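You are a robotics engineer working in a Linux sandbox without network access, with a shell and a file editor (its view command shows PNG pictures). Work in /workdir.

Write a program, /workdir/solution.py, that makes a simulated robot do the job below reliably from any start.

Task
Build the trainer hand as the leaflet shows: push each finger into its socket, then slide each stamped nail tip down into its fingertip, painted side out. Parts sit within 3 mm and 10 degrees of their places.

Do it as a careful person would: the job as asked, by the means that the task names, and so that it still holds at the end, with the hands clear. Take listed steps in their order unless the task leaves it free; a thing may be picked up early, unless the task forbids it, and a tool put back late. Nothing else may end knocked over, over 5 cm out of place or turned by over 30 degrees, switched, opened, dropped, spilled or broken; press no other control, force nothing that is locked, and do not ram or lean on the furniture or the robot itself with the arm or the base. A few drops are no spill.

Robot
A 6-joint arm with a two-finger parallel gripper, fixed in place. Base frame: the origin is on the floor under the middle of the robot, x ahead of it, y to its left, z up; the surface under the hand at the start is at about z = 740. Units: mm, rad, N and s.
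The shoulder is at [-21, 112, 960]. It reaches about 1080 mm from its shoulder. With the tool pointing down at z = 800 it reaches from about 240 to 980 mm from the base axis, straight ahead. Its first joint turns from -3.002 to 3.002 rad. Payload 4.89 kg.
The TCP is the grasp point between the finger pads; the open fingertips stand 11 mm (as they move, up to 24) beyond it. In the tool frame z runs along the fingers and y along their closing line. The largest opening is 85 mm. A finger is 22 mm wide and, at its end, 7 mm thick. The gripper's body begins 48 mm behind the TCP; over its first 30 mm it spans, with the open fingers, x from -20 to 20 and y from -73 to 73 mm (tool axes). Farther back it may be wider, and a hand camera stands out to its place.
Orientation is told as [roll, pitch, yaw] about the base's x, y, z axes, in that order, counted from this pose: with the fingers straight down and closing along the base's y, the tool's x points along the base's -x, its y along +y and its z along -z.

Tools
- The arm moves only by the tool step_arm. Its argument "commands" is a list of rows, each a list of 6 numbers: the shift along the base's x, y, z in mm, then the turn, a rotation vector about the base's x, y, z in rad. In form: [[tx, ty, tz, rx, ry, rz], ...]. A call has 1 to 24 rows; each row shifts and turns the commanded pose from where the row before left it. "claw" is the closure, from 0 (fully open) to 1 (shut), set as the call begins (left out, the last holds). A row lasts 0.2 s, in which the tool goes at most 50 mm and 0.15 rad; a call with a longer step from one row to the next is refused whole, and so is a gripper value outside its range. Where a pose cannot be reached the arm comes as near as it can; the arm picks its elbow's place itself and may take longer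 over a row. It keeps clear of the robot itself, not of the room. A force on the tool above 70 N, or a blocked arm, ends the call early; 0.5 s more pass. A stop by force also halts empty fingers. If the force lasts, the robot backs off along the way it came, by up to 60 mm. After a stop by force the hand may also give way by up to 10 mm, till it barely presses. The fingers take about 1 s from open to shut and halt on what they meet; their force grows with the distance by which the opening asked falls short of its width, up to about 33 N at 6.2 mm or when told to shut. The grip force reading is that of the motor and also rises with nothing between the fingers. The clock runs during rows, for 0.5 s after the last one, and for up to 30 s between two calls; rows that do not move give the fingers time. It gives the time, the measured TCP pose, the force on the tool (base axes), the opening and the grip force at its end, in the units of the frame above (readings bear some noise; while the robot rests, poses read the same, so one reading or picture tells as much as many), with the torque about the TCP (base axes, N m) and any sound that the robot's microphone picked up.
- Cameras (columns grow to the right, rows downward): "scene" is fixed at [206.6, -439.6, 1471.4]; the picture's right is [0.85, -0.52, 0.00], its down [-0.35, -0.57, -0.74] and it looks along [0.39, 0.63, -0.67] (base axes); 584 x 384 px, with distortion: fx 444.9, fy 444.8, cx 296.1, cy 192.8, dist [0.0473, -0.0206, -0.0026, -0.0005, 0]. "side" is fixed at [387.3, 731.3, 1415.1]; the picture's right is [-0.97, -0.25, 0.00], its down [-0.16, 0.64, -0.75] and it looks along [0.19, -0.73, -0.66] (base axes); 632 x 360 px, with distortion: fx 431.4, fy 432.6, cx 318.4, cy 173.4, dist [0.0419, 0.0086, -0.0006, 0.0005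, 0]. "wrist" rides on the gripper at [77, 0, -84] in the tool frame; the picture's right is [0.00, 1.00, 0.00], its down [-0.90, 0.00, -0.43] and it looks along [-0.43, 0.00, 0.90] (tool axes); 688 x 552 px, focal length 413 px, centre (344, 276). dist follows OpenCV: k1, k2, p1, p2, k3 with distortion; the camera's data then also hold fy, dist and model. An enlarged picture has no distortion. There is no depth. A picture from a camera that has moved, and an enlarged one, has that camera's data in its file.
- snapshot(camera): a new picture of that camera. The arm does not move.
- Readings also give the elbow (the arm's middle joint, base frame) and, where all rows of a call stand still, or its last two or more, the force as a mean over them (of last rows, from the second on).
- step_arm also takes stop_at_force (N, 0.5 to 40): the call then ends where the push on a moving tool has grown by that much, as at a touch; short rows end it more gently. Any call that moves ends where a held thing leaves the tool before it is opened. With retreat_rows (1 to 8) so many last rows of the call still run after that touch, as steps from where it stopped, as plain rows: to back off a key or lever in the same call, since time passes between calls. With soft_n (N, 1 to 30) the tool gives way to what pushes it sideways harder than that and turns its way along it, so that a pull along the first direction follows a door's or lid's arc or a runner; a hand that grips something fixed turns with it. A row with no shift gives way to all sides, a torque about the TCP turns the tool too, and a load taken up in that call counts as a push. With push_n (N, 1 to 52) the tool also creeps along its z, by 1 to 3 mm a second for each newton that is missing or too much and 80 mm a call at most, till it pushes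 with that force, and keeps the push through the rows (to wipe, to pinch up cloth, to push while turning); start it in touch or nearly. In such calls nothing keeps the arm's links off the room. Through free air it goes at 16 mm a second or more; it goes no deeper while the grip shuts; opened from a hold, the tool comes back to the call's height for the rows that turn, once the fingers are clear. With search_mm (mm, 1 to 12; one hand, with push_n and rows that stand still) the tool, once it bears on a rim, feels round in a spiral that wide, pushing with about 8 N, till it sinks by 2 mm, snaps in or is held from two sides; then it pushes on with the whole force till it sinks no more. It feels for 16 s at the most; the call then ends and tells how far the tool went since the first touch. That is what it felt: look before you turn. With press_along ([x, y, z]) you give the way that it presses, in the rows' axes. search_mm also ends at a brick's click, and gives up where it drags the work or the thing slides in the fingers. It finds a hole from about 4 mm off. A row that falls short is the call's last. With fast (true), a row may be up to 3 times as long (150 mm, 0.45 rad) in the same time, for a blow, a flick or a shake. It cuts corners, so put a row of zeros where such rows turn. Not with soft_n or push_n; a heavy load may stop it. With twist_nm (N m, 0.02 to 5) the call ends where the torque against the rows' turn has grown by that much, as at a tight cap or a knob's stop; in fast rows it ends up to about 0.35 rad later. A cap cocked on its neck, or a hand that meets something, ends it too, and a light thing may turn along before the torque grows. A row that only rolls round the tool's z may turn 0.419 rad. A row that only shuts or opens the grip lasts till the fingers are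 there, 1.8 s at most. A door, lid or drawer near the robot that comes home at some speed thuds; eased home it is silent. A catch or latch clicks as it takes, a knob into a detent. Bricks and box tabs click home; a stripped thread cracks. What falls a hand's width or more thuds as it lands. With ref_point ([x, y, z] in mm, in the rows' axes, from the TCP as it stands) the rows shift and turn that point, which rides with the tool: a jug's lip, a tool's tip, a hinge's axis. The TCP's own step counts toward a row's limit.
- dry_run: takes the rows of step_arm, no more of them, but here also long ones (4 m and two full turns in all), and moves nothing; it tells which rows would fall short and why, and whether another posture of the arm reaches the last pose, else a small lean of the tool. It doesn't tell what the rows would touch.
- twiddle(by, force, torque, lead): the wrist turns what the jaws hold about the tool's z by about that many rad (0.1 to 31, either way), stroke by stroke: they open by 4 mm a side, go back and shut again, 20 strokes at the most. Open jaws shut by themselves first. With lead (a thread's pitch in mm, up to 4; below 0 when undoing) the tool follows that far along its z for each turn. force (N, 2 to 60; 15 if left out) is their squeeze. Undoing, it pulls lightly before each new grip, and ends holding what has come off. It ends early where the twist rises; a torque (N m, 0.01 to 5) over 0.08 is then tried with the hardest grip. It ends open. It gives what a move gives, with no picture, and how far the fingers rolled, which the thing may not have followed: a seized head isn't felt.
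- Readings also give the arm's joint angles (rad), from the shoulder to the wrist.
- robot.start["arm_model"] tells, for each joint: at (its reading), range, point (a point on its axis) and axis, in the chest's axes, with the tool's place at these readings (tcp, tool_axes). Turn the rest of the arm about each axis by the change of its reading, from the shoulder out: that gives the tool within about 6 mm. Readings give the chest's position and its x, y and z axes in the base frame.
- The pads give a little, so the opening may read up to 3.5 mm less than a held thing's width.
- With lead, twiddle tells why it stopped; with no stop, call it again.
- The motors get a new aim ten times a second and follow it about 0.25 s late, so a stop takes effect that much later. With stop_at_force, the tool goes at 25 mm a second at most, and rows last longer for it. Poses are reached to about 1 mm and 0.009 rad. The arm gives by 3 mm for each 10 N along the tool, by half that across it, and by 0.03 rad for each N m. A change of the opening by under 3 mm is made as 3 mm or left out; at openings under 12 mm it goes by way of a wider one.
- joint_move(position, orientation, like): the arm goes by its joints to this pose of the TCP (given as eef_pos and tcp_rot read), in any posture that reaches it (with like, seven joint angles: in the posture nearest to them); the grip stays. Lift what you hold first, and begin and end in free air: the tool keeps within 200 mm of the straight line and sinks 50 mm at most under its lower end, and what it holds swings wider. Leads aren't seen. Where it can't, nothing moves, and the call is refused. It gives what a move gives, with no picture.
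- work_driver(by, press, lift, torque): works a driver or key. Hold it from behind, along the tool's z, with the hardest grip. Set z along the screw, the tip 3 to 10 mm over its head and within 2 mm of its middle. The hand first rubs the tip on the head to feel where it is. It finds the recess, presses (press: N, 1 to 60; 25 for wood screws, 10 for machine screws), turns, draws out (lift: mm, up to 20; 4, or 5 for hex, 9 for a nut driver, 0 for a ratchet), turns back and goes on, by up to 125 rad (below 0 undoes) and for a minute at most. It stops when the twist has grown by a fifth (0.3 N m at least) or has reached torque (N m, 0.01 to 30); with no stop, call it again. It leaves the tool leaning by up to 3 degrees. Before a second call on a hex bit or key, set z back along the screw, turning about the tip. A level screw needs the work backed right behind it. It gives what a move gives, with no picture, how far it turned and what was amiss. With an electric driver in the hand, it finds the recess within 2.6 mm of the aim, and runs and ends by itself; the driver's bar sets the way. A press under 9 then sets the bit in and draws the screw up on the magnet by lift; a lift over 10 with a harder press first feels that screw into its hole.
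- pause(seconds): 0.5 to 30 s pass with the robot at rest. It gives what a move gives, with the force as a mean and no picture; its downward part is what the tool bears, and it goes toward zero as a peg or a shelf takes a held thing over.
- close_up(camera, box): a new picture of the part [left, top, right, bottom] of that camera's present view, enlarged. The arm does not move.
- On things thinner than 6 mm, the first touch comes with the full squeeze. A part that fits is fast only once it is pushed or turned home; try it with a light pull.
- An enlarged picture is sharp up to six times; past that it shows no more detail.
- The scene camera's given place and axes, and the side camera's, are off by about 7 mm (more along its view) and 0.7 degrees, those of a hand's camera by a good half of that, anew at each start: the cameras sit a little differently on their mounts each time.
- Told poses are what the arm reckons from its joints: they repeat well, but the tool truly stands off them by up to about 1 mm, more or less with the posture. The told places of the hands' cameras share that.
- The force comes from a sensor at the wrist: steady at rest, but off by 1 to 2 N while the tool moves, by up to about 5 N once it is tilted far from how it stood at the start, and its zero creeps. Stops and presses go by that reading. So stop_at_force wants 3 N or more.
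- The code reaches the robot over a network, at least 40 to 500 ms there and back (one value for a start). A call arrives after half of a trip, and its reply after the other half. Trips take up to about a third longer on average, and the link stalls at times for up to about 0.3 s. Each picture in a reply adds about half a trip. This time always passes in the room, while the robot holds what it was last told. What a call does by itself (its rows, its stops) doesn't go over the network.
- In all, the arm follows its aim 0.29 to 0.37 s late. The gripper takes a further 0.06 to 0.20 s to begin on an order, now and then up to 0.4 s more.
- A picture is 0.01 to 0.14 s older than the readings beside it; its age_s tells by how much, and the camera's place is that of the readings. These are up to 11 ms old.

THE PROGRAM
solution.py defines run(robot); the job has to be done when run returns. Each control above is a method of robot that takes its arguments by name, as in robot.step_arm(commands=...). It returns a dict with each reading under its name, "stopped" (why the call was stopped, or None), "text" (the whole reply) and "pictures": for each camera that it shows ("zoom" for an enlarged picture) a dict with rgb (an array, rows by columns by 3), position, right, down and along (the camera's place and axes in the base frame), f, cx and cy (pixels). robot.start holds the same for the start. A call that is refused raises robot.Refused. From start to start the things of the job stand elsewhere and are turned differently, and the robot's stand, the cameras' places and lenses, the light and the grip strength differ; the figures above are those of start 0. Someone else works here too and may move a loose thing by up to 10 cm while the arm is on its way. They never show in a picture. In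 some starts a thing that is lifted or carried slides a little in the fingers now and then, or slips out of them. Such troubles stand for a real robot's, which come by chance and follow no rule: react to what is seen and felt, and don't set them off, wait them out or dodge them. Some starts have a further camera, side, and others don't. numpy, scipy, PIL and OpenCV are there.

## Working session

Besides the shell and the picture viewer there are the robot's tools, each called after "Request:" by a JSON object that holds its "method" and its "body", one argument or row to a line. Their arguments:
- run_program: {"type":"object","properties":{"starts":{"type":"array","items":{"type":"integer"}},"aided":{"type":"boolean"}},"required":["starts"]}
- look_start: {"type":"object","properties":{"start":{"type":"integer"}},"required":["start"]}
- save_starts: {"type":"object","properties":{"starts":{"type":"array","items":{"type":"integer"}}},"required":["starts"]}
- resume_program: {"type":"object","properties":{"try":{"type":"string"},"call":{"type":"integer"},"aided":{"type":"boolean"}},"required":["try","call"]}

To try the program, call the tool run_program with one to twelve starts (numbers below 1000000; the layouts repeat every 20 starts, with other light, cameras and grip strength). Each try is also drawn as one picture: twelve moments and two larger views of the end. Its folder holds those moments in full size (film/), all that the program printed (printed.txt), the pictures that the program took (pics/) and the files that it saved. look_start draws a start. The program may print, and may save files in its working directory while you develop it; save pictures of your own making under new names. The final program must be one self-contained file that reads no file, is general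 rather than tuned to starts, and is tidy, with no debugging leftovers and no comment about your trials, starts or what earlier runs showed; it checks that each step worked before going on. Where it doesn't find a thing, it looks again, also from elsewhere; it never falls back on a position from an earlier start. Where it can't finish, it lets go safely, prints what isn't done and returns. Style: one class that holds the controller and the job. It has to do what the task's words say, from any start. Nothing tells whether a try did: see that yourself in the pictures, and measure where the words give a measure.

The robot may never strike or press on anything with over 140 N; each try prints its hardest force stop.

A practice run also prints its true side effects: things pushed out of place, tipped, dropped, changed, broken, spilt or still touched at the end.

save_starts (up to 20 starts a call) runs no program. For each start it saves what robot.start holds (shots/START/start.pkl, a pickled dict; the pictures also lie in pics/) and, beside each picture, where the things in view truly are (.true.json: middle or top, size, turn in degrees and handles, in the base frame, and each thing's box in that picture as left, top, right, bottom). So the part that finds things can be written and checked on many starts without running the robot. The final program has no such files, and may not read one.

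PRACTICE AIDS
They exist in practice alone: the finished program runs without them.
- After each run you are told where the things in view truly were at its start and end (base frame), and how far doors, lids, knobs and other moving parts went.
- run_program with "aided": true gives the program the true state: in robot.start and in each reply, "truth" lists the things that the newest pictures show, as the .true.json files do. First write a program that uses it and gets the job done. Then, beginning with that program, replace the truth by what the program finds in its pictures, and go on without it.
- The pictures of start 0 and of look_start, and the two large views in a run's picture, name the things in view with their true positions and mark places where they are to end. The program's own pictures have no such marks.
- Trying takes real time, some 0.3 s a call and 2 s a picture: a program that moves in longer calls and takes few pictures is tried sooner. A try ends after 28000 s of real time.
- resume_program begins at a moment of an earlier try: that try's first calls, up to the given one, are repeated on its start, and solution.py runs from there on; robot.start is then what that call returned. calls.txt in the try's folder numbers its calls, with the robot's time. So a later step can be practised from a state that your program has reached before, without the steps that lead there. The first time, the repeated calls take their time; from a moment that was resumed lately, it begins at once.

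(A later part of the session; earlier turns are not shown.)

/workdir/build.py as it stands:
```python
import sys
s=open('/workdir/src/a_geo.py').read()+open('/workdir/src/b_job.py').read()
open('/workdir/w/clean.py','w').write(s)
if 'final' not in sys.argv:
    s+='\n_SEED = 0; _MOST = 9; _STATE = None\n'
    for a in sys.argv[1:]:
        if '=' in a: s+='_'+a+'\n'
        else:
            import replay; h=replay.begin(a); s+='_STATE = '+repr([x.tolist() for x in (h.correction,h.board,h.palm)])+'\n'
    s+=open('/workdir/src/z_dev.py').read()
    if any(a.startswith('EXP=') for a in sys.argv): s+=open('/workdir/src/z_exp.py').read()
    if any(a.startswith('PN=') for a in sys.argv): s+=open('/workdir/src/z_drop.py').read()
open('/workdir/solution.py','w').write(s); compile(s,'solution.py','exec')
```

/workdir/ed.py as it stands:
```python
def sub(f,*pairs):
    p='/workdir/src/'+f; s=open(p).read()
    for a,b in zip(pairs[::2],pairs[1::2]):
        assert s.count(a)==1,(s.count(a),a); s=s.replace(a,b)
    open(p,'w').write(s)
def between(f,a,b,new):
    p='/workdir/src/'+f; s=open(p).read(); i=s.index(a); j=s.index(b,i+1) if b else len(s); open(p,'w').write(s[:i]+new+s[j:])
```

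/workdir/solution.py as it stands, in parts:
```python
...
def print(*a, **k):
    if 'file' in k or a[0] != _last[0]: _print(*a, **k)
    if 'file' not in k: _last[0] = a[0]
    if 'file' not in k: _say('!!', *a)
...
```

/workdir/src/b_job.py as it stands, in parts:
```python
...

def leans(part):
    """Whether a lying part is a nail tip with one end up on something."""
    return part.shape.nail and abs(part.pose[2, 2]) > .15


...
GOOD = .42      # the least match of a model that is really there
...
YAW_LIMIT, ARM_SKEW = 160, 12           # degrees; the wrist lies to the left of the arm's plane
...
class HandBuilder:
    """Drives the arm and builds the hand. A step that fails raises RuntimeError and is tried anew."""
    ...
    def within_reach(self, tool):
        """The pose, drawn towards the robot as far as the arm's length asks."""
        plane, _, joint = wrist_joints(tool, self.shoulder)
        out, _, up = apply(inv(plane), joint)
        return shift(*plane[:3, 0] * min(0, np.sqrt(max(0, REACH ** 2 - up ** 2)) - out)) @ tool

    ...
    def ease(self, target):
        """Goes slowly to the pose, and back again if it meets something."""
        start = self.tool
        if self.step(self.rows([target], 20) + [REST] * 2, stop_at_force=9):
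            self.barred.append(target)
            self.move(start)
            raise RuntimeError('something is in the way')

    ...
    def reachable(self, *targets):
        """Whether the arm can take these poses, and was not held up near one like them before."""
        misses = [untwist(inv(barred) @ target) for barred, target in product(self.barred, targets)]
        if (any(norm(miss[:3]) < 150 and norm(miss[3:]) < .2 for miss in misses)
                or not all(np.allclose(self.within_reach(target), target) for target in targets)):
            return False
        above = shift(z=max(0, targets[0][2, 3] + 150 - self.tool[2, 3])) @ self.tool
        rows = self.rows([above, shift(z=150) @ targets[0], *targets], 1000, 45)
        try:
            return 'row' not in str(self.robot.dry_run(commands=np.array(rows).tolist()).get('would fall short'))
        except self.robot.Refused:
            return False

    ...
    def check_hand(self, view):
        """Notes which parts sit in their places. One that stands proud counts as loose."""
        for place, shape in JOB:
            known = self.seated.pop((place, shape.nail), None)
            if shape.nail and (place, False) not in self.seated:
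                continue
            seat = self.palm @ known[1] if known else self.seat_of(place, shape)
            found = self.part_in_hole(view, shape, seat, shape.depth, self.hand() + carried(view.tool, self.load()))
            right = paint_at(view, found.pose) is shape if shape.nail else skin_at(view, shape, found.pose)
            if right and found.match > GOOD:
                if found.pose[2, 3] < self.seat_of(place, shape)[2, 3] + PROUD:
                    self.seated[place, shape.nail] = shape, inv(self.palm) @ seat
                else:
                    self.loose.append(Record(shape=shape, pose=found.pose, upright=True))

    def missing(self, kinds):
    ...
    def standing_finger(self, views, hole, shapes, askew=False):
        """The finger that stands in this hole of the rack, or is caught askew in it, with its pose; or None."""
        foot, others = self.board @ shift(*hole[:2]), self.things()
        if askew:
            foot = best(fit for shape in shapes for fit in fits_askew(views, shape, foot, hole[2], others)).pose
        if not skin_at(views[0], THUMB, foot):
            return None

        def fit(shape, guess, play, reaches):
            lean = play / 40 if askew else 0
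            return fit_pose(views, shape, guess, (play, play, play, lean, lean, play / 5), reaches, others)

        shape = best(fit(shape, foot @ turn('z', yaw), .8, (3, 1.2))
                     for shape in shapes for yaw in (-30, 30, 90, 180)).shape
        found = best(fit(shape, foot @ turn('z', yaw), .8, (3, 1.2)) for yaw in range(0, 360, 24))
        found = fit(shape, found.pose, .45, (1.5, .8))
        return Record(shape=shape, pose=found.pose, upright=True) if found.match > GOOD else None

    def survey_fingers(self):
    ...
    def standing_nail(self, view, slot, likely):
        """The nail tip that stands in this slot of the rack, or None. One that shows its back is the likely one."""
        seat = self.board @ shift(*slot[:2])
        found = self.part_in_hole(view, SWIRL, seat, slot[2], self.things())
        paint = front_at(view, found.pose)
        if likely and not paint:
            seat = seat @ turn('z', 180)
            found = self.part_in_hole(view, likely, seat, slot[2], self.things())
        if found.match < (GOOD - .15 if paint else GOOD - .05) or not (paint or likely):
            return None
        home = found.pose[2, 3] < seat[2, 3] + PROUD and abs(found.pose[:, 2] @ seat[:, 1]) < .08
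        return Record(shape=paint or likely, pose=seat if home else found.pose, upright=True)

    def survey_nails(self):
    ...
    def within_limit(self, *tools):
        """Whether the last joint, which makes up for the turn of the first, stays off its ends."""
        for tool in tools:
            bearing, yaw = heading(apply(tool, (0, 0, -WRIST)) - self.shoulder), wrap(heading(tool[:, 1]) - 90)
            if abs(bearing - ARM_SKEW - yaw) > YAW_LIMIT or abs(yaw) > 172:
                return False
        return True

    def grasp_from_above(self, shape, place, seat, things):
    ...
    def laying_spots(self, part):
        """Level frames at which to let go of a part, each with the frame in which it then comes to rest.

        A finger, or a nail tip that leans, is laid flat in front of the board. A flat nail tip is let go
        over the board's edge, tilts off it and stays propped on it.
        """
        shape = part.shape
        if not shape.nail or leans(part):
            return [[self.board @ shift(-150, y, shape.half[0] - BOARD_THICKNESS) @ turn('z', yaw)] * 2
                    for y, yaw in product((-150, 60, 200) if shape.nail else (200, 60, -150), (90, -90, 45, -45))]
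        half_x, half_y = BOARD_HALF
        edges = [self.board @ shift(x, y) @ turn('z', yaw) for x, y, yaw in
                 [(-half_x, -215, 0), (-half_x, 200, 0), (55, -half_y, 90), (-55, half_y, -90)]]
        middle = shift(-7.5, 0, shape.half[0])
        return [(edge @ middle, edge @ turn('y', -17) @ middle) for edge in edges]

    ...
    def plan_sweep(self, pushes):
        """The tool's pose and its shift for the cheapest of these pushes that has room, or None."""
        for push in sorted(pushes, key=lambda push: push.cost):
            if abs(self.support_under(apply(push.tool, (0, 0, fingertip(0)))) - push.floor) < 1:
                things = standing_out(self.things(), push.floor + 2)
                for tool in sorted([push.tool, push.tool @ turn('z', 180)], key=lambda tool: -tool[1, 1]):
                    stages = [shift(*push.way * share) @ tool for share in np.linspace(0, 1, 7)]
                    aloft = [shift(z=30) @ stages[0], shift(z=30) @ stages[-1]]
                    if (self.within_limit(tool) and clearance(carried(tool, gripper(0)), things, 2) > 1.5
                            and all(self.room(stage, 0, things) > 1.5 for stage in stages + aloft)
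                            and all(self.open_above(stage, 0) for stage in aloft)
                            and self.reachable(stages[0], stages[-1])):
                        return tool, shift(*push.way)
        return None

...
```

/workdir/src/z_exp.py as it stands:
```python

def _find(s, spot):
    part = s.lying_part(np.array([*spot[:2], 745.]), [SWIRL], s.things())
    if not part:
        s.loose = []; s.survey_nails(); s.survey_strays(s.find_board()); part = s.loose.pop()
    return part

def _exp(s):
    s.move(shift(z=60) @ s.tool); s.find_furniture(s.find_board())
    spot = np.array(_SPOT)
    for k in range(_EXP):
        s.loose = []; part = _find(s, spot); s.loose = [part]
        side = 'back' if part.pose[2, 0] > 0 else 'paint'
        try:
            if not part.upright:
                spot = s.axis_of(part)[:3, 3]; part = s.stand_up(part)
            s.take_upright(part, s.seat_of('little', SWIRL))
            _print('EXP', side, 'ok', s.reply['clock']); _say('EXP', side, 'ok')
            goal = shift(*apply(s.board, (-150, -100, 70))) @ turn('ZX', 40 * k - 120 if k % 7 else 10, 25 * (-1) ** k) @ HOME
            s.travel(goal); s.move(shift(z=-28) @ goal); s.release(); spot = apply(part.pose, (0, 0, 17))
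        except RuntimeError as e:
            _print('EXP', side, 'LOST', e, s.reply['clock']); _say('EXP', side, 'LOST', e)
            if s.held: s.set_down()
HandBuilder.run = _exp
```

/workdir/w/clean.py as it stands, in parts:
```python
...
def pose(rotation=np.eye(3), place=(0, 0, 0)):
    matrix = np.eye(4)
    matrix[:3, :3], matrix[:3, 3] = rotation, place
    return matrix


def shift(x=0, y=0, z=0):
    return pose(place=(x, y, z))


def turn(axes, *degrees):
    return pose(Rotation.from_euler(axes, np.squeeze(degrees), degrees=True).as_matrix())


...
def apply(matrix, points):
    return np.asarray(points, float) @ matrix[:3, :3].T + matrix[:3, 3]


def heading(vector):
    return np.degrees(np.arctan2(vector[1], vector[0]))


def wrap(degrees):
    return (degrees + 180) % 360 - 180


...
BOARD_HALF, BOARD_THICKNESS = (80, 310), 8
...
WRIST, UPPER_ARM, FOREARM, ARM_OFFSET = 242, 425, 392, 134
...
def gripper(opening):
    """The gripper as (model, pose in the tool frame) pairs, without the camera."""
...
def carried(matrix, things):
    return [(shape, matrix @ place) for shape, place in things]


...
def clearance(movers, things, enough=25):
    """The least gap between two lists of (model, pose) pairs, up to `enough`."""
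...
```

Request:
{"method": "run_program", "body": {
  "starts": [90,113,114,115]
}}

```text
start 90: the program ran to its end; ended at 540 s after 267 calls; force stops 0; side effects: none; picture: runs/063_start90/film.png
truly, at the start (base frame, mm): trainer long finger middle [575.0, 364.0, 798.0], turned -76.0 degrees; trainer thumb middle [655.0, 324.0, 758.0], turned 160.0 degrees; trainer medium finger middle [575.0, 280.0, 791.0], turned -112.0 degrees; trainer little finger middle [575.0, 238.0, 784.0], turned -82.0 degrees; trainer medium finger middle [575.0, 196.0, 791.0], turned -65.0 degrees; blue swirl nail tip middle [573.0, -31.0, 765.0], turned -90.0 degrees; white snowflake nail tip middle [573.0, -73.0, 765.0], turned -90.0 degrees; blue swirl nail tip middle [573.0, -115.0, 765.0], turned -90.0 degrees; teal penguin nail tip middle [573.0, -157.0, 765.0], turned -90.0 degrees; blue swirl nail tip middle [573.0, -199.0, 765.0], turned -90.0 degrees; trainer palm middle [595.0, 81.0, 798.0], turned -90.0 degrees
truly, at the end (base frame, mm): trainer long finger middle [596.0, 88.0, 882.0], turned -90.0 degrees; trainer thumb middle [596.0, 144.0, 829.0], turned -90.0 degrees; trainer medium finger middle [596.0, 62.0, 875.0], turned -90.0 degrees; trainer little finger middle [596.0, 37.0, 868.0], turned -90.0 degrees; trainer medium finger middle [596.0, 114.0, 875.0], turned -90.0 degrees; blue swirl nail tip middle [590.0, 114.0, 920.0], turned -90.0 degrees; white snowflake nail tip middle [590.0, 62.0, 920.0], turned -90.0 degrees; blue swirl nail tip middle [590.0, 88.0, 934.0], turned -90.0 degrees; teal penguin nail tip middle [590.0, 144.0, 862.0], turned -90.0 degrees; blue swirl nail tip middle [590.0, 37.0, 906.0],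 turned -90.0 degrees; trainer palm middle [595.0, 81.0, 798.0], turned -90.0 degrees; blue parts board middle [595.0, 80.0, 752.0], turned -90.0 degrees
clock 539.7 real 684 cpu 47 pictures 46

start 113: the program ran to its end; ended at 559 s after 290 calls; force stops 0; side effects: none; picture: runs/063_start113/film.png
truly, at the start (base frame, mm): trainer long finger middle [725.0, 264.0, 798.0], turned -76.0 degrees; trainer thumb middle [681.0, 184.0, 758.0], turned 27.0 degrees; trainer medium finger middle [725.0, 180.0, 791.0], turned -112.0 degrees; trainer little finger middle [725.0, 138.0, 784.0], turned -82.0 degrees; trainer medium finger middle [725.0, 96.0, 791.0], turned -65.0 degrees; blue swirl nail tip middle [723.0, -131.0, 765.0], turned -90.0 degrees; white snowflake nail tip middle [723.0, -173.0, 765.0], turned -90.0 degrees; blue swirl nail tip middle [723.0, -215.0, 765.0], turned -90.0 degrees; teal penguin nail tip middle [723.0, -257.0, 765.0], turned -90.0 degrees; blue swirl nail tip middle [723.0, -299.0, 765.0], turned -90.0 degrees; trainer palm middle [745.0, -19.0, 798.0], turned -90.0 degrees; blue parts board middle [745.0, -20.0, 752.0], turned -90.0 degrees
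truly, at the end (base frame, mm): trainer long finger middle [745.0, -12.0, 882.0], turned -90.0 degrees; trainer thumb middle [746.0, 44.0, 829.0], turned -90.0 degrees; trainer medium finger middle [745.0, -38.0, 875.0], turned -90.0 degrees; trainer little finger middle [746.0, -63.0, 868.0], turned -90.0 degrees; trainer medium finger middle [746.0, 14.0, 875.0], turned -90.0 degrees; blue swirl nail tip middle [740.0, 14.0, 920.0], turned -90.0 degrees; white snowflake nail tip middle [740.0, -38.0, 920.0], turned -90.0 degrees; blue swirl nail tip middle [740.0, -12.0, 934.0], turned -90.0 degrees; teal penguin nail tip middle [740.0, 44.0, 862.0], turned -90.0 degrees; blue swirl nail tip middle [740.0, -63.0, 906.0], turned -90.0 degrees; trainer palm middle [745.0, -19.0, 798.0], turned -90.0 degrees; blue parts board middle [745.0, -20.0, 752.0], turned -90.0 degrees; trainer hand leaflet middle [1018.0, -84.0, 873.0], turned -101.0 degrees
clock 559.3 real 709 cpu 50 pictures 50

start 114: the program ran to its end; ended at 546 s after 288 calls; force stops 0; side effects: none; picture: runs/063_start114/film.png
truly, at the start (base frame, mm): trainer long finger middle [575.0, 364.0, 798.0], turned -76.0 degrees; trainer thumb middle [503.0, 297.0, 750.0], turned 0.0 degrees; trainer medium finger middle [575.0, 280.0, 791.0], turned -112.0 degrees; trainer little finger middle [575.0, 238.0, 784.0], turned -82.0 degrees; trainer medium finger middle [575.0, 196.0, 791.0], turned -65.0 degrees; blue swirl nail tip middle [573.0, -31.0, 765.0], turned -90.0 degrees; white snowflake nail tip middle [573.0, -73.0, 765.0], turned -90.0 degrees; blue swirl nail tip middle [573.0, -115.0, 765.0], turned -90.0 degrees; teal penguin nail tip middle [573.0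, -157.0, 765.0], turned -90.0 degrees; blue swirl nail tip middle [573.0, -199.0, 765.0], turned -90.0 degrees
truly, at the end (base frame, mm): trainer long finger middle [595.0, 88.0, 882.0], turned -90.0 degrees; trainer thumb middle [595.0, 145.0, 829.0], turned -90.0 degrees; trainer medium finger middle [595.0, 62.0, 875.0], turned -90.0 degrees; trainer little finger middle [595.0, 37.0, 868.0], turned -90.0 degrees; trainer medium finger middle [595.0, 114.0, 875.0], turned -90.0 degrees; blue swirl nail tip middle [590.0, 113.0, 920.0], turned -89.0 degrees; white snowflake nail tip middle [590.0, 62.0, 920.0], turned -90.0 degrees; blue swirl nail tip middle [590.0, 87.0, 934.0], turned -89.0 degrees; teal penguin nail tip middle [589.0, 145.0, 862.0], turned -90.0 degrees; blue swirl nail tip middle [590.0, 36.0, 906.0], turned -90.0 degrees; trainer palm middle [595.0, 81.0, 798.0], turned -90.0 degrees; blue parts board middle [595.0, 80.0, 752.0], turned -90.0 degrees; trainer hand leaflet middle [882.0, 102.0, 873.0], turned -81.0 degrees
clock 546.5 real 698 cpu 47 pictures 49

start 115: the program ran to its end; ended at 964 s after 440 calls; force stops 0; side effects: none; picture: runs/063_start115/film.png
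truly, at the start (base frame, mm): trainer long finger middle [625.0, 364.0, 798.0], turned -76.0 degrees; trainer thumb middle [670.0, 335.0, 758.0], turned -155.0 degrees; trainer medium finger middle [625.0, 280.0, 791.0], turned -112.0 degrees; trainer little finger middle [625.0, 238.0, 784.0], turned -82.0 degrees; trainer medium finger middle [625.0, 196.0, 791.0], turned -65.0 degrees; blue swirl nail tip middle [623.0, -31.0, 765.0], turned -90.0 degrees; white snowflake nail tip middle [623.0, -73.0, 765.0], turned -90.0 degrees; blue swirl nail tip middle [623.0, -115.0, 765.0], turned -90.0 degrees; teal penguin nail tip middle [623.0, -157.0, 765.0], turned -90.0 degrees; blue swirl nail tip middle [623.0, -199.0, 765.0], turned -90.0 degrees; trainer palm middle [645.0, 81.0, 798.0], turned -90.0 degrees; blue parts board middle [645.0, 80.0, 752.0], turned -90.0 degrees
truly, at the end (base frame, mm): trainer long finger middle [646.0, 88.0, 882.0], turned -90.0 degrees; trainer thumb middle [646.0, 144.0, 829.0], turned -90.0 degrees; trainer medium finger middle [645.0, 62.0, 875.0], turned -90.0 degrees; trainer little finger middle [646.0, 37.0, 868.0], turned -90.0 degrees; trainer medium finger middle [646.0, 113.0, 875.0], turned -90.0 degrees; blue swirl nail tip middle [640.0, 113.0, 920.0], turned -89.0 degrees; white snowflake nail tip middle [640.0, 62.0, 920.0], turned -90.0 degrees; blue swirl nail tip middle [640.0, 88.0, 934.0], turned -90.0 degrees; teal penguin nail tip middle [640.0, 144.0, 862.0], turned -90.0 degrees; blue swirl nail tip middle [640.0, 36.0, 906.0], turned -90.0 degrees; trainer palm middle [645.0, 81.0, 798.0], turned -90.0 degrees; blue parts board middle [645.0, 80.0, 752.0], turned -90.0 degrees
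Setback: the white snowflake nail tip slipped out of the jaws
clock 964.0 real 1137 cpu 85 pictures 76
```

```bash
cd /workdir && for s in 90 113; do grep "bias" runs/063_start$s/log.txt | sed -n '1,6p;20,24p;$p' | cut -c1-120; grep -h "\] survey \|aim_camera\|refit board" runs/063_start$s/log.txt | cut -c1-150| head -5; grep -h "grasped\|insert" runs/063_start$s/log.txt | awk '{printf "%s ", substr($0, match($0,/\[[^[]*$/))}'; echo; done; grep -h "\] survey \|!!\|sweep\|shoved\|grasped white" runs/063_start115/log.txt | cut -c1-200
```

```text
[4]    bias [ 0.25 -0.01 -0.01 -0.83 -0.04  4.14] miss [ 1.09 -0.06 -4.19]
[10]    bias [-0.58 -0.06 -0.01 -1.69 -0.05  4.11] miss [-0.89 -0.97  0.05]
[17]    bias [-0.79  0.09 -0.01 -1.94  0.03  4.05] miss [-0.38  0.55  0.19]
[21]    bias [-0.75  0.08 -0.01 -1.97  0.02  4.02] miss [ 0.2  -0.06  0.1 ]
[24]    bias [-0.75  0.07 -0.01 -1.98  0.    4.01] miss [ 0.04 -0.12  0.08]
[34]    bias [-0.75  0.05 -0.01 -1.98 -0.01  4.  ] miss [-0.01 -0.17  0.07]
[180]    bias [-0.82  0.03  0.07 -1.96  0.03  4.11] miss [-0.13 -0.06  0.03]
[198]    bias [-0.81  0.02  0.07 -1.96  0.04  4.11] miss [ 0.14 -0.02 -0.07]
[209]    bias [-0.84 -0.    0.07 -1.97  0.07  4.11] miss [-0.37 -0.06  0.03]
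[224]    bias [-0.85  0.02  0.07 -1.99  0.06  4.12] miss [ 0.03  0.23 -0.03]
[242]    bias [-0.85  0.01  0.07 -1.99  0.07  4.12] miss [-0.03 -0.05 -0.01]
[538]    bias [-0.83 -0.03  0.06 -1.97  0.06  4.12] miss [-0.06 -0.22  0.04]
[24]    fit aim_camera  [0, 1, 2, 3, 4] [-0.39 -0.09 -0.34 -0.11  0.1  -0.2   0.2   0.    1.09  0.25] 0.72 679
[24]    fit aim_camera  [0, 1, 2, 3, 4] [ 0.05  0.   -0.02 -0.   -0.02  0.02  0.   -0.01  0.09 -0.03] 0.71 678
[50] survey [594.3   80.01 748.09] 0.2 [594.29  75.26 748.37] 0.2 [('thumb', [63.0, 251.0, 10.0], 70, 1, 1.0)] missing []
[129]    best refit board [595.9   80.3  747.94] 0.67 [0. 0. 1.] 109
[0.69 0.51 0.27] [ 0.01 -0.12 -0.22] [-0.31  0.11 -0.5 ] [-0.12  0.06  0.59] [-0.27  0.22 -0.16] [-0.14  0.12 -0.04] [ 0.09 -0.22  0.19] [-0.18 -0.06 -0.15] [ 0.04 -0.18 -0.49] [-0.16  0.26 -0.61] [-0.14 -0.33  0.22] [ 0.    0.19 -0.65] [ 0.28  0.03 -0.2 ] [ 0.16 -0.08  0.24] [0.11 0.41 0.64] [ 0.2   0.18 -0.25] [ 0.51 -0.49 -0.3 ] [-0.05 -0.28 -0.11] [-0.4   0.18  0.37] [-0.15  0.34  0.17] [ 0.32 -0.05  0.11] [ 0.22 -0.29 -0.1 ] 
[3]    bias [-0.22  0.01  0.    0.73  0.05 -0.04] miss [-0.97  0.07  0.04]
[6]    bias [-0.21  0.01  0.    0.69  0.04 -0.14] miss [ 0.09 -0.03  0.21]
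[11]    bias [-0.84  0.02  0.    0.05  0.01 -0.16] miss [-0.7  -0.68  0.05]
[18]    bias [-0.91  0.02  0.   -0.    0.05 -0.13] miss [-0.15  0.08 -0.1 ]
[22]    bias [-0.92 -0.    0.    0.01  0.03 -0.14] miss [-0.14 -0.18  0.01]
[25]    bias [-0.93 -0.02  0.    0.02  0.01 -0.15] miss [-0.1  -0.2   0.11]
[163]    bias [-1.03  0.02  0.05 -0.03  0.   -0.01] miss [ 0.36 -0.19 -0.11]
[182]    bias [-1.03  0.01  0.05 -0.03 -0.01  0.  ] miss [ 0.09 -0.16 -0.22]
[184]    bias [-1.04  0.01  0.05 -0.02 -0.   -0.  ] miss [-0.38 -0.07  0.16]
[193]    bias [-1.03  0.03  0.05 -0.02 -0.02 -0.  ] miss [ 0.13  0.14 -0.14]
[212]    bias [-1.03  0.01  0.05 -0.02 -0.01  0.01] miss [ 0.1  -0.12 -0.16]
[557]    bias [-1.01 -0.03  0.06 -0.01  0.02 -0.01] miss [0.22 0.01 0.03]
[25]    fit aim_camera  [1, 2, 3, 4, 5] [ 0.07  0.04 -0.05  0.02 -0.02  0.02 -0.01 -0.02 -0.07 -0.03] 0.73 725
[25]    fit aim_camera  [1, 2, 3, 4, 5] [-0.   -0.01  0.01 -0.   -0.    0.   -0.   -0.   -0.01 -0.  ] 0.73 723
[49] survey [744.07 -20.03 747.86] 0.0 [744.12 -25.07 748.  ] 0.0 [('thumb', [-60.0, 197.0, 10.0], -63, 0, 1.0)] missing []
[163]    best refit board [745.29 -19.67 747.74] 0.66 [0. 0. 1.] 118
[-0.87  0.03 -0.21] [ 0.38 -0.17 -0.52] [-0.06 -0.41  0.26] [ 0.32 -0.28  0.  ] [-0.44  0.4   0.94] [ 0.38 -0.29  0.02] [-0.23  0.19 -0.07] [ 0.09 -0.14  0.1 ] [-0.53 -0.7  -0.83] [ 0.36 -0.47 -0.26] [ 0.02 -0.   -1.02] [ 0.07 -0.12 -0.43] [ 0.51  0.45 -0.91] [ 0.03 -0.09  0.97] [-0.1  -0.04 -0.44] [ 0.22 -0.08 -0.1 ] [ 0.24  0.23 -0.45] [ 0.3  -0.33  0.07] [-0.36 -0.09 -0.57] [-0.38 -0.2  -0.03] [ 0.06  0.18 -0.51] [ 0.07 -0.05 -0.07] [-0.11  0.07 -0.13] 
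[53] survey [646.1   80.54 747.71] -0.0 [646.06  74.92 747.68] -0.0 [('thumb', [21.0, 262.0, 10.0], 114, 1, 1.0)] missing []
[557] grasped white snowflake nail tip 3.3 3.1 [ 0.36 -0.04  0.72]
[561] !! Setback: the white snowflake nail tip slipped out of the jaws
[592] survey [646.59  80.01 747.71] -0.0 [646.61  74.71 747.63] -0.2 [('white ', [-18.0, -79.0, 15.0], 106, 11, 1.0)] missing []
[612] grasped white snowflake nail tip 13.2 13.0 [-0.25 -0.29 -1.31]
[656] grasped white snowflake nail tip 33.9 34 [-0.53 -0.29 -2.54]
[702] grasped white snowflake nail tip 13.2 13.0 [-0.07 -0.28 -0.79]
[742] grasped white snowflake nail tip 3.3 3.1 [0.18 0.35 0.06]
[745] !! Setback: the white snowflake nail tip slipped out of the jaws
[775] survey [646.61  80.13 747.71] -0.0 [646.65  74.88 747.7 ] -0.3 [('white ', [-18.0, -146.0, 13.0], 44, -1, 1.0)] missing []
[796] grasped white snowflake nail tip 33.6 34 [ 0.02  0.1  -2.05]
[841] grasped white snowflake nail tip 13.2 13.0 [0.1  0.51 0.63]
[882] grasped white snowflake nail tip 3.3 3.1 [-0.84  0.01 -0.8 ]
```

```bash
cd /workdir && cp src/b_job.py w/b_job_063.py && cp src/a_geo.py w/a_geo_063.py && python build.py 059_start88 SEED=2
```

```text
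(no output)
```

Request:
{"method": "resume_program", "body": {
  "try": "059_start88",
  "call": 169
}}

```text
start 88: the program ran to its end; ended at 953 s after 249 calls; force stops 0; side effects: none; picture: runs/064_start88/film.png
truly, at the start (base frame, mm): trainer long finger middle [725.0, 264.0, 798.0], turned -76.0 degrees; trainer thumb middle [787.0, 259.0, 758.0], turned -61.0 degrees; trainer medium finger middle [725.0, 180.0, 791.0], turned -112.0 degrees; trainer little finger middle [725.0, 138.0, 784.0], turned -82.0 degrees; trainer medium finger middle [725.0, 96.0, 791.0], turned -65.0 degrees; blue swirl nail tip middle [723.0, -131.0, 765.0], turned -90.0 degrees; white snowflake nail tip middle [723.0, -173.0, 765.0], turned -90.0 degrees; blue swirl nail tip middle [723.0, -215.0, 765.0], turned -90.0 degrees; teal penguin nail tip middle [723.0, -257.0, 765.0], turned -90.0 degrees; blue swirl nail tip middle [723.0, -299.0, 765.0], turned -90.0 degrees; trainer palm middle [745.0, -19.0, 798.0], turned -90.0 degrees; blue parts board middle [745.0, -20.0, 752.0], turned -90.0 degrees
truly, at the end (base frame, mm): trainer long finger middle [745.0, -12.0, 882.0], turned -90.0 degrees; trainer thumb middle [745.0, 44.0, 829.0], turned -89.0 degrees; trainer medium finger middle [745.0, -38.0, 875.0], turned -90.0 degrees; trainer little finger middle [745.0, -64.0, 868.0], turned -91.0 degrees; trainer medium finger middle [745.0, 13.0, 875.0], turned -90.0 degrees; blue swirl nail tip middle [740.0, 13.0, 920.0], turned -90.0 degrees; white snowflake nail tip middle [740.0, -38.0, 920.0], turned -91.0 degrees; blue swirl nail tip middle [740.0, -12.0, 934.0], turned -90.0 degrees; teal penguin nail tip middle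 [740.0, 44.0, 862.0], turned -89.0 degrees; blue swirl nail tip middle [740.0, -64.0, 906.0], turned -91.0 degrees; trainer palm middle [745.0, -19.0, 798.0], turned -90.0 degrees; blue parts board middle [745.0, -20.0, 752.0], turned -90.0 degrees
Setback: the arm did not get there (None)
clock 952.4 real 909 cpu 51 pictures 45
```

```bash
cd /workdir && grep -v "bias" runs/064_start88/log.txt | grep "survey \|!!\|grasped\|insert\|DONE\|STOP\|refit\|picture" | head -50 | cut -c1-190; tail -3 solution.py; ls runs | tail -3
```

```text
[379] picture 0 look [ 722.75  -20.35 1154.7 ]
[382] picture 1 look [ 692.39  -13.53 1029.61]
[382]    best refit palm [745.32 -25.24 748.59] 0.53 [0. 0. 1.] 102
[391] picture 2 look [ 585.38 -215.76  928.87]
[396] picture 3 look [652.56 179.54 969.4 ]
[399] picture 4 look [773.09 178.84 978.71]
[399] survey [745.71 -21.   748.86] -0.1 [745.32 -25.24 748.59] -0.1 [('long f', [15.0, 295.0, 54.0], 16, 46, -0.7)] missing []
[418] picture 5 take_upright [705.97 266.72 858.5 ]
[418]    best refit long finger [722.19 264.11 760.53] 0.72 [-0.69 -0.03  0.72] 42
[420] !! Setback: the arm did not get there (None)
[428] picture 6 look [ 721.99  -20.59 1154.47]
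[431] picture 7 look [ 692.8   -13.48 1029.64]
[431]    best refit palm [744.89 -24.68 748.88] 0.52 [0. 0. 1.] 54
[440] picture 8 look [ 585.32 -214.48  929.23]
[445] picture 9 look [653.3  179.36 968.82]
[448] picture 10 look [772.38 179.31 979.17]
[458] picture 11 look [872.36 290.65 902.31]
[461] picture 12 look [860.59 380.14 892.18]
[461] survey [745.51 -20.19 748.86] -0.1 [744.89 -24.68 748.88] 0.5 [('long f', [37.0, 311.0, 11.0], 29, -13, 1.0)] missing []
[472] picture 13 take_lying [783.65 290.2  812.56]
[481] grasped long finger 19.9 20.0 [ 0.27  0.45 -0.19]
[502] picture 14 look [646.66 180.3  904.61]
[505] picture 15 look [591.64 269.25 892.18]
[518] picture 16 take_lying [596.51 216.99 793.46]
[526] grasped long finger 19.2 20.0 [ 0.54 -0.42  0.43]
[534] picture 17 rack [709.99 264.   861.59]
[534]    best refit board [745.76 -18.66 748.85] 0.73 [0. 0. 1.] 181
[548] insert True [726.16 265.37 748.85] [-0.44  0.32  0.79]
[558] picture 18 look [693.32 264.2  914.1 ]
[561] picture 19 look [793.22 262.76 934.5 ]
[570] picture 20 take_upright [725.66 265.67 884.26]
[570]    best refit long finger [725.26 265.96 748.57] 0.59 [0. 0. 1.] 17
[578] grasped long finger 17.3 17.0 [ 0.25  0.12 -0.18]
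[587] picture 21 fit_part [745.   -11.85 982.25]
[587]    best refit palm [745.33 -23.99 748.9 ] 0.73 [0. 0. 1.] 111
[602] insert True [745.39 -11.21 832.9 ] [-0.71  0.44 -0.57]
[609] picture 22 fit_part [746.24 -12.   970.32]
[609] == DONE middle long finger
[618] picture 23 take_upright [725.6  179.95 870.77]
[618]    best refit medium finger [725.18 180.5  749.52] 0.57 [0. 0. 1.] 17
[626] grasped medium finger 17.3 17.0 [ 0.05 -0.3  -0.33]
[636] picture 24 fit_part [745.94 -36.11 967.86]
[636]    best refit palm [745.42 -24.35 748.92] 0.74 [0. 0. 1.] 122
[650] insert True [745.35 -37.13 832.92] [-0.33  0.18  0.28]
[656] picture 25 fit_part [745.02 -37.11 956.95]
[656] == DONE ring medium finger
[666] picture 26 take_upright [726.   138.71 856.93]
[666]    best refit little finger [725.48 138.7  749.44] 0.58 [0. 0. 1.] 17
[674] grasped little finger 16.3 16 [ 0.03  0.44 -0.58]
[684] picture 27 fit_part [745.75 -62.54 954.58]
    t = told_pose(picture) @ inv(MOUNT); m = t[:3, 3] - s.reply['eef_pos'] - np.c_[np.eye(3), t[:3, :3]] @ s.bias
    r = _rc(s, picture); _say('   bias', s.bias, 'miss', m); return r
HandBuilder.reconcile = _reconcile
063_start115
063_start90
064_start88
```

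```bash
cd /workdir && for d in runs/0[2-6]*_start*; do r=$(basename $d); if [ -f $d/printed.txt ]; then inj=$(grep -c -i "drop" $d/log.txt 2>/dev/null); f=$(grep -c "finger slipped\|thumb slipped" $d/printed.txt); n=$(grep -c "tip slipped" $d/printed.txt); echo "${r%%_*} ${inj:-0} $f $n"; fi; done | awk '{c[$1]++; i[$1]+=$2; f[$1]+=$3; n[$1]+=$4} END{for(k in c) print k, "starts",c[k],"inj",i[k],"fingers",f[k],"nails",n[k]}' | sort | awk '$3>1'; cat src/z_drop.py; python - <<'E'
import cv2,numpy as np
ims=[cv2.imread(f'/workdir/runs/064_start88/o{k:03d}.jpg') for k in (3,5,9,11)]
ims=[cv2.resize(i,(560,450)) for i in ims]
cv2.imwrite('/workdir/w/m.png',np.vstack([np.hstack(ims[:2]),np.hstack(ims[2:])]))
E
```

```text
024 starts 8 inj 0 fingers 0 nails 2
025 starts 8 inj 27 fingers 1 nails 2
034 starts 6 inj 20 fingers 0 nails 1
036 starts 8 inj 23 fingers 1 nails 3
038 starts 12 inj 0 fingers 0 nails 4
039 starts 12 inj 0 fingers 0 nails 0
040 starts 12 inj 0 fingers 0 nails 3
043 starts 3 inj 0 fingers 0 nails 0
048 starts 8 inj 20 fingers 1 nails 2
059 starts 10 inj 19 fingers 2 nails 2
060 starts 4 inj 0 fingers 0 nails 1
062 starts 2 inj 0 fingers 0 nails 0
063 starts 4 inj 0 fingers 0 nails 1

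_rng = np.random.default_rng(); _dropped = set(); _plan = {}
_step0 = HandBuilder.step
def _step(s, rows, **o):
    part = s.held
    if part and 'claw' not in o:
        if not hasattr(part, 'fate'):
            key = s.undone()[0][0], part.shape.nail
            part.fate = None
            if key not in _dropped and len(_dropped) < _MOST and _rng.random() < (_PN if part.shape.nail else _PF):
                part.fate = _rng.choice([0, 1, 2, 3], p=[.4, .4, .1, .1]); part.key = key
        if part.fate is not None:
            part.fate -= 1
            if part.fate < 0:
                _dropped.add(part.key); part.fate = None
                moving = max(1, len(rows) - 2); k = int(_rng.integers(0, moving)) if moving > 1 else 1
                _step0(s, rows[:k], **o)
                s.held = None; at = (s.tool @ part.grip)[:3, 3]
                _step0(s, rows[k:k + 2] + [REST], claw=float(np.interp(s.opening + 9, OPENINGS, CLAWS)))
                _step0(s, [REST], claw=1.)
                _say('!! DROP', part.shape.name, apply(inv(s.board), at)); _print('DROP', part.shape.name[:6], apply(inv(s.board), at).round())
                raise RuntimeError('slip')
    return _step0(s, rows, **o)
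HandBuilder.step = _step
```

View /workdir/w/m.png

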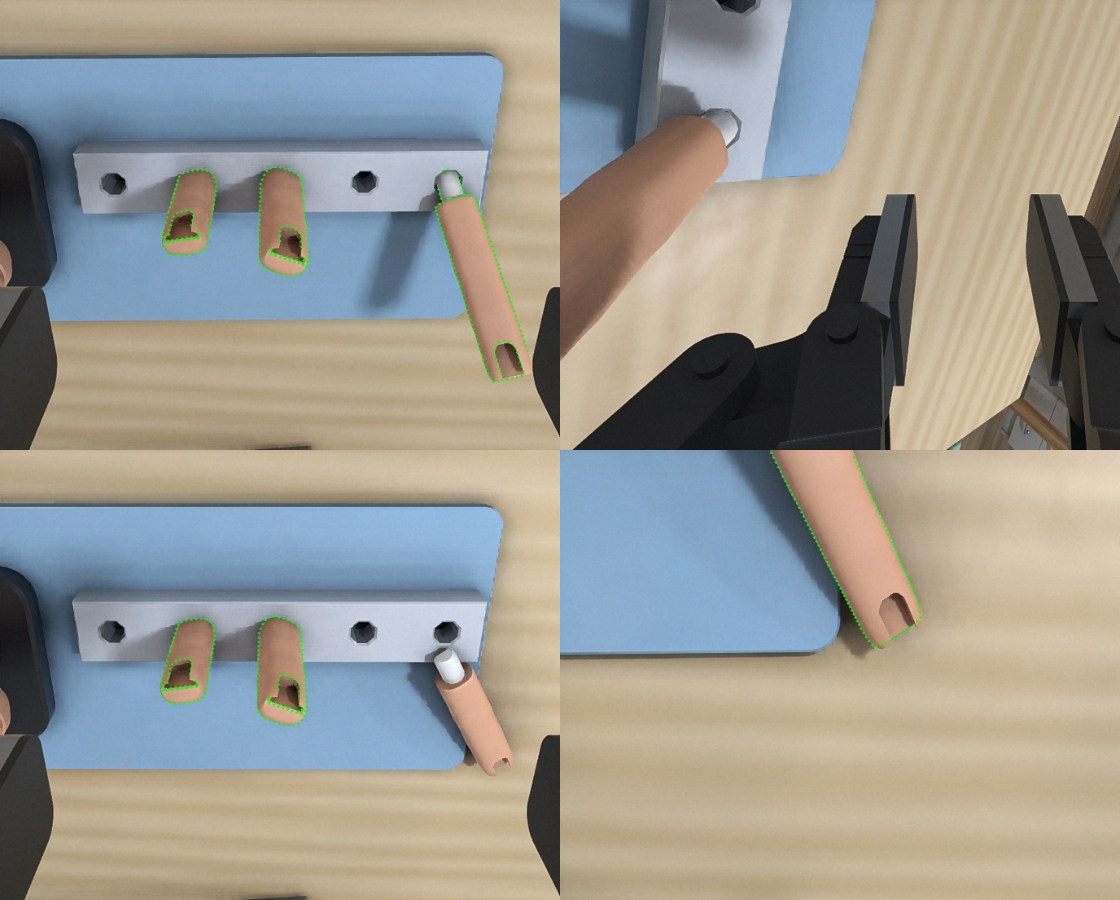

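```bash
cd /workdir && python - <<'E'
from ed import *
sub('b_job.py',
'''        """Whether the last joint, which makes up for the turn of the first, stays off its ends."""
        for tool in tools:
            bearing, yaw = heading(apply(tool, (0, 0, -WRIST)) - self.shoulder), wrap(heading(tool[:, 1]) - 90)
            if abs(bearing - ARM_SKEW - yaw) > YAW_LIMIT or abs(yaw) > 172:
                return False
        return True
''', '''        """Whether the arm is long enough for these poses, and its last joint stays off its ends."""
        for tool in tools:
            bearing, yaw = heading(apply(tool, (0, 0, -WRIST)) - self.shoulder), wrap(heading(tool[:, 1]) - 90)
            if abs(bearing - ARM_SKEW - yaw) > YAW_LIMIT or abs(yaw) > 172:
                return False
        return all(np.allclose(self.within_reach(tool), tool) for tool in tools)
''',
'''        if (any(norm(miss[:3]) < 150 and norm(miss[3:]) < .2 for miss in misses)
                or not all(np.allclose(self.within_reach(target), target) for target in targets)):
            return False
''', '''        if any(norm(miss[:3]) < 150 and norm(miss[3:]) < .2 for miss in misses):
            return False
''',
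'''                    if (self.within_limit(tool) and clearance(carried(tool, gripper(0)), things, 2) > 1.5
''', '''                    if (self.within_limit(tool, stages[-1]) and clearance(carried(tool, gripper(0)), things, 2) > 1.5
''',
'''        """Goes slowly to the pose, and back again if it meets something."""
        start = self.tool
''', '''        """Goes slowly to the pose, and back again if it meets something."""
        start = self.tool
        if norm(self.within_reach(target) - target) > 5:
            self.barred.append(target)
            raise RuntimeError('the arm is too short')
''',
'''                    self.loose.append(Record(shape=shape, pose=found.pose, upright=True))
''', '''                    self.loose.append(part_at(shape, found.pose))
''',
'''        return Record(shape=shape, pose=found.pose, upright=True) if found.match > GOOD else None
''', '''        return part_at(shape, found.pose) if found.match > GOOD else None
''',
'''        return Record(shape=paint or likely, pose=seat if home else found.pose, upright=True)
''', '''        return part_at(paint or likely, seat if home else found.pose)
''',
'''def leans(part):
''', '''def part_at(shape, place):
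    """A loose part that stands in a hole. A finger that leans far out of it is handled like a lying one."""
    return Record(shape=shape, pose=place, upright=shape.nail or place[2, 2] > .9)


def leans(part):
''',
'''            return [[self.board @ shift(-150, y, shape.half[0] - BOARD_THICKNESS) @ turn('z', yaw)] * 2
''', '''            height = shape.half[0] - BOARD_THICKNESS + (0 if shape.nail else shape.waist * abs(part.pose[2, 2]))
            return [[self.board @ shift(-150, y, height) @ turn('z', yaw)] * 2
''')
E
cat >> src/z_dev.py <<'E'
_fp = HandBuilder.fit_part
def _fit_part(s, place, shape):
    _fp(s, place, shape)
    if _MOST == -1: raise SystemExit
HandBuilder.fit_part = _fit_part
E
python build.py 059_start88 SEED=2 MOST=-1 && awk 'length>120{print FILENAME": "FNR}' w/clean.py
```

```text
(no output)
```

Request:
{"method": "resume_program", "body": {
  "try": "059_start88",
  "call": 169
}}

```text
start 88: the program ran to its end; ended at 557 s after 78 calls; force stops 0; side effects: none; picture: runs/065_start88/film.png
truly, at the start (base frame, mm): trainer long finger middle [725.0, 264.0, 798.0], turned -76.0 degrees; trainer thumb middle [787.0, 259.0, 758.0], turned -61.0 degrees; trainer medium finger middle [725.0, 180.0, 791.0], turned -112.0 degrees; trainer little finger middle [725.0, 138.0, 784.0], turned -82.0 degrees; trainer medium finger middle [725.0, 96.0, 791.0], turned -65.0 degrees; blue swirl nail tip middle [723.0, -131.0, 765.0], turned -90.0 degrees; white snowflake nail tip middle [723.0, -173.0, 765.0], turned -90.0 degrees; blue swirl nail tip middle [723.0, -215.0, 765.0], turned -90.0 degrees; teal penguin nail tip middle [723.0, -257.0, 765.0], turned -90.0 degrees; blue swirl nail tip middle [723.0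, -299.0, 765.0], turned -90.0 degrees; trainer palm middle [745.0, -19.0, 798.0], turned -90.0 degrees; blue parts board middle [745.0, -20.0, 752.0], turned -90.0 degrees
truly, at the end (base frame, mm): trainer long finger middle [745.0, -12.0, 882.0], turned -90.0 degrees; trainer thumb middle [745.0, 44.0, 829.0], turned -89.0 degrees; trainer medium finger middle [725.0, 180.0, 791.0], turned -112.0 degrees; trainer little finger middle [725.0, 138.0, 784.0], turned -82.0 degrees; trainer medium finger middle [745.0, 13.0, 875.0], turned -90.0 degrees; trainer palm middle [745.0, -19.0, 798.0], turned -90.0 degrees; blue parts board middle [745.0, -20.0, 752.0], turned -90.0 degrees; trainer hand leaflet middle [1052.0, 1.0, 873.0], turned -85.0 degrees
clock 555.8 real 181 cpu 23 pictures 15
```

```bash
cd /workdir && cp src/b_job.py w/b_job_065.py && python build.py final && python - <<'E'
import ast,re,collections
s=open('/workdir/solution.py').read(); t=ast.parse(s)
words=collections.Counter(re.findall(r'[A-Za-z_]\w*',s))
names=set()
for n in ast.walk(t):
    if isinstance(n,(ast.FunctionDef,ast.ClassDef)): names.add(n.name)
    if isinstance(n,ast.Name) and isinstance(n.ctx,ast.Store): names.add(n.id)
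    if isinstance(n,ast.Attribute) and isinstance(n.ctx,ast.Store): names.add(n.attr)
    if isinstance(n,ast.alias): names.add(n.asname or n.name)
print('used once:',[n for n in names if words[n]<2])
for f in ast.walk(t):
    if isinstance(f,ast.FunctionDef):
        st={n.id for n in ast.walk(f) if isinstance(n,ast.Name) and isinstance(n.ctx,ast.Store)}|{a.arg for a in f.args.args}
        ld={n.id for n in ast.walk(f) if isinstance(n,ast.Name) and isinstance(n.ctx,ast.Load)}
        if st-ld-{'_'}: print(f.name,st-ld)
print(len(s.split('\n')),'lines', max(map(len,s.split('\n'))))
E
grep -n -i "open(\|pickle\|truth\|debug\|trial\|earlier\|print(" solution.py
```

```text
used once: ['__init__']
ways_to_take {'self'}
1733 lines 120
1704:            print(f'Not done: the {shape.name} ({place})')
1725:                print(f'Setback: {trouble}')
```

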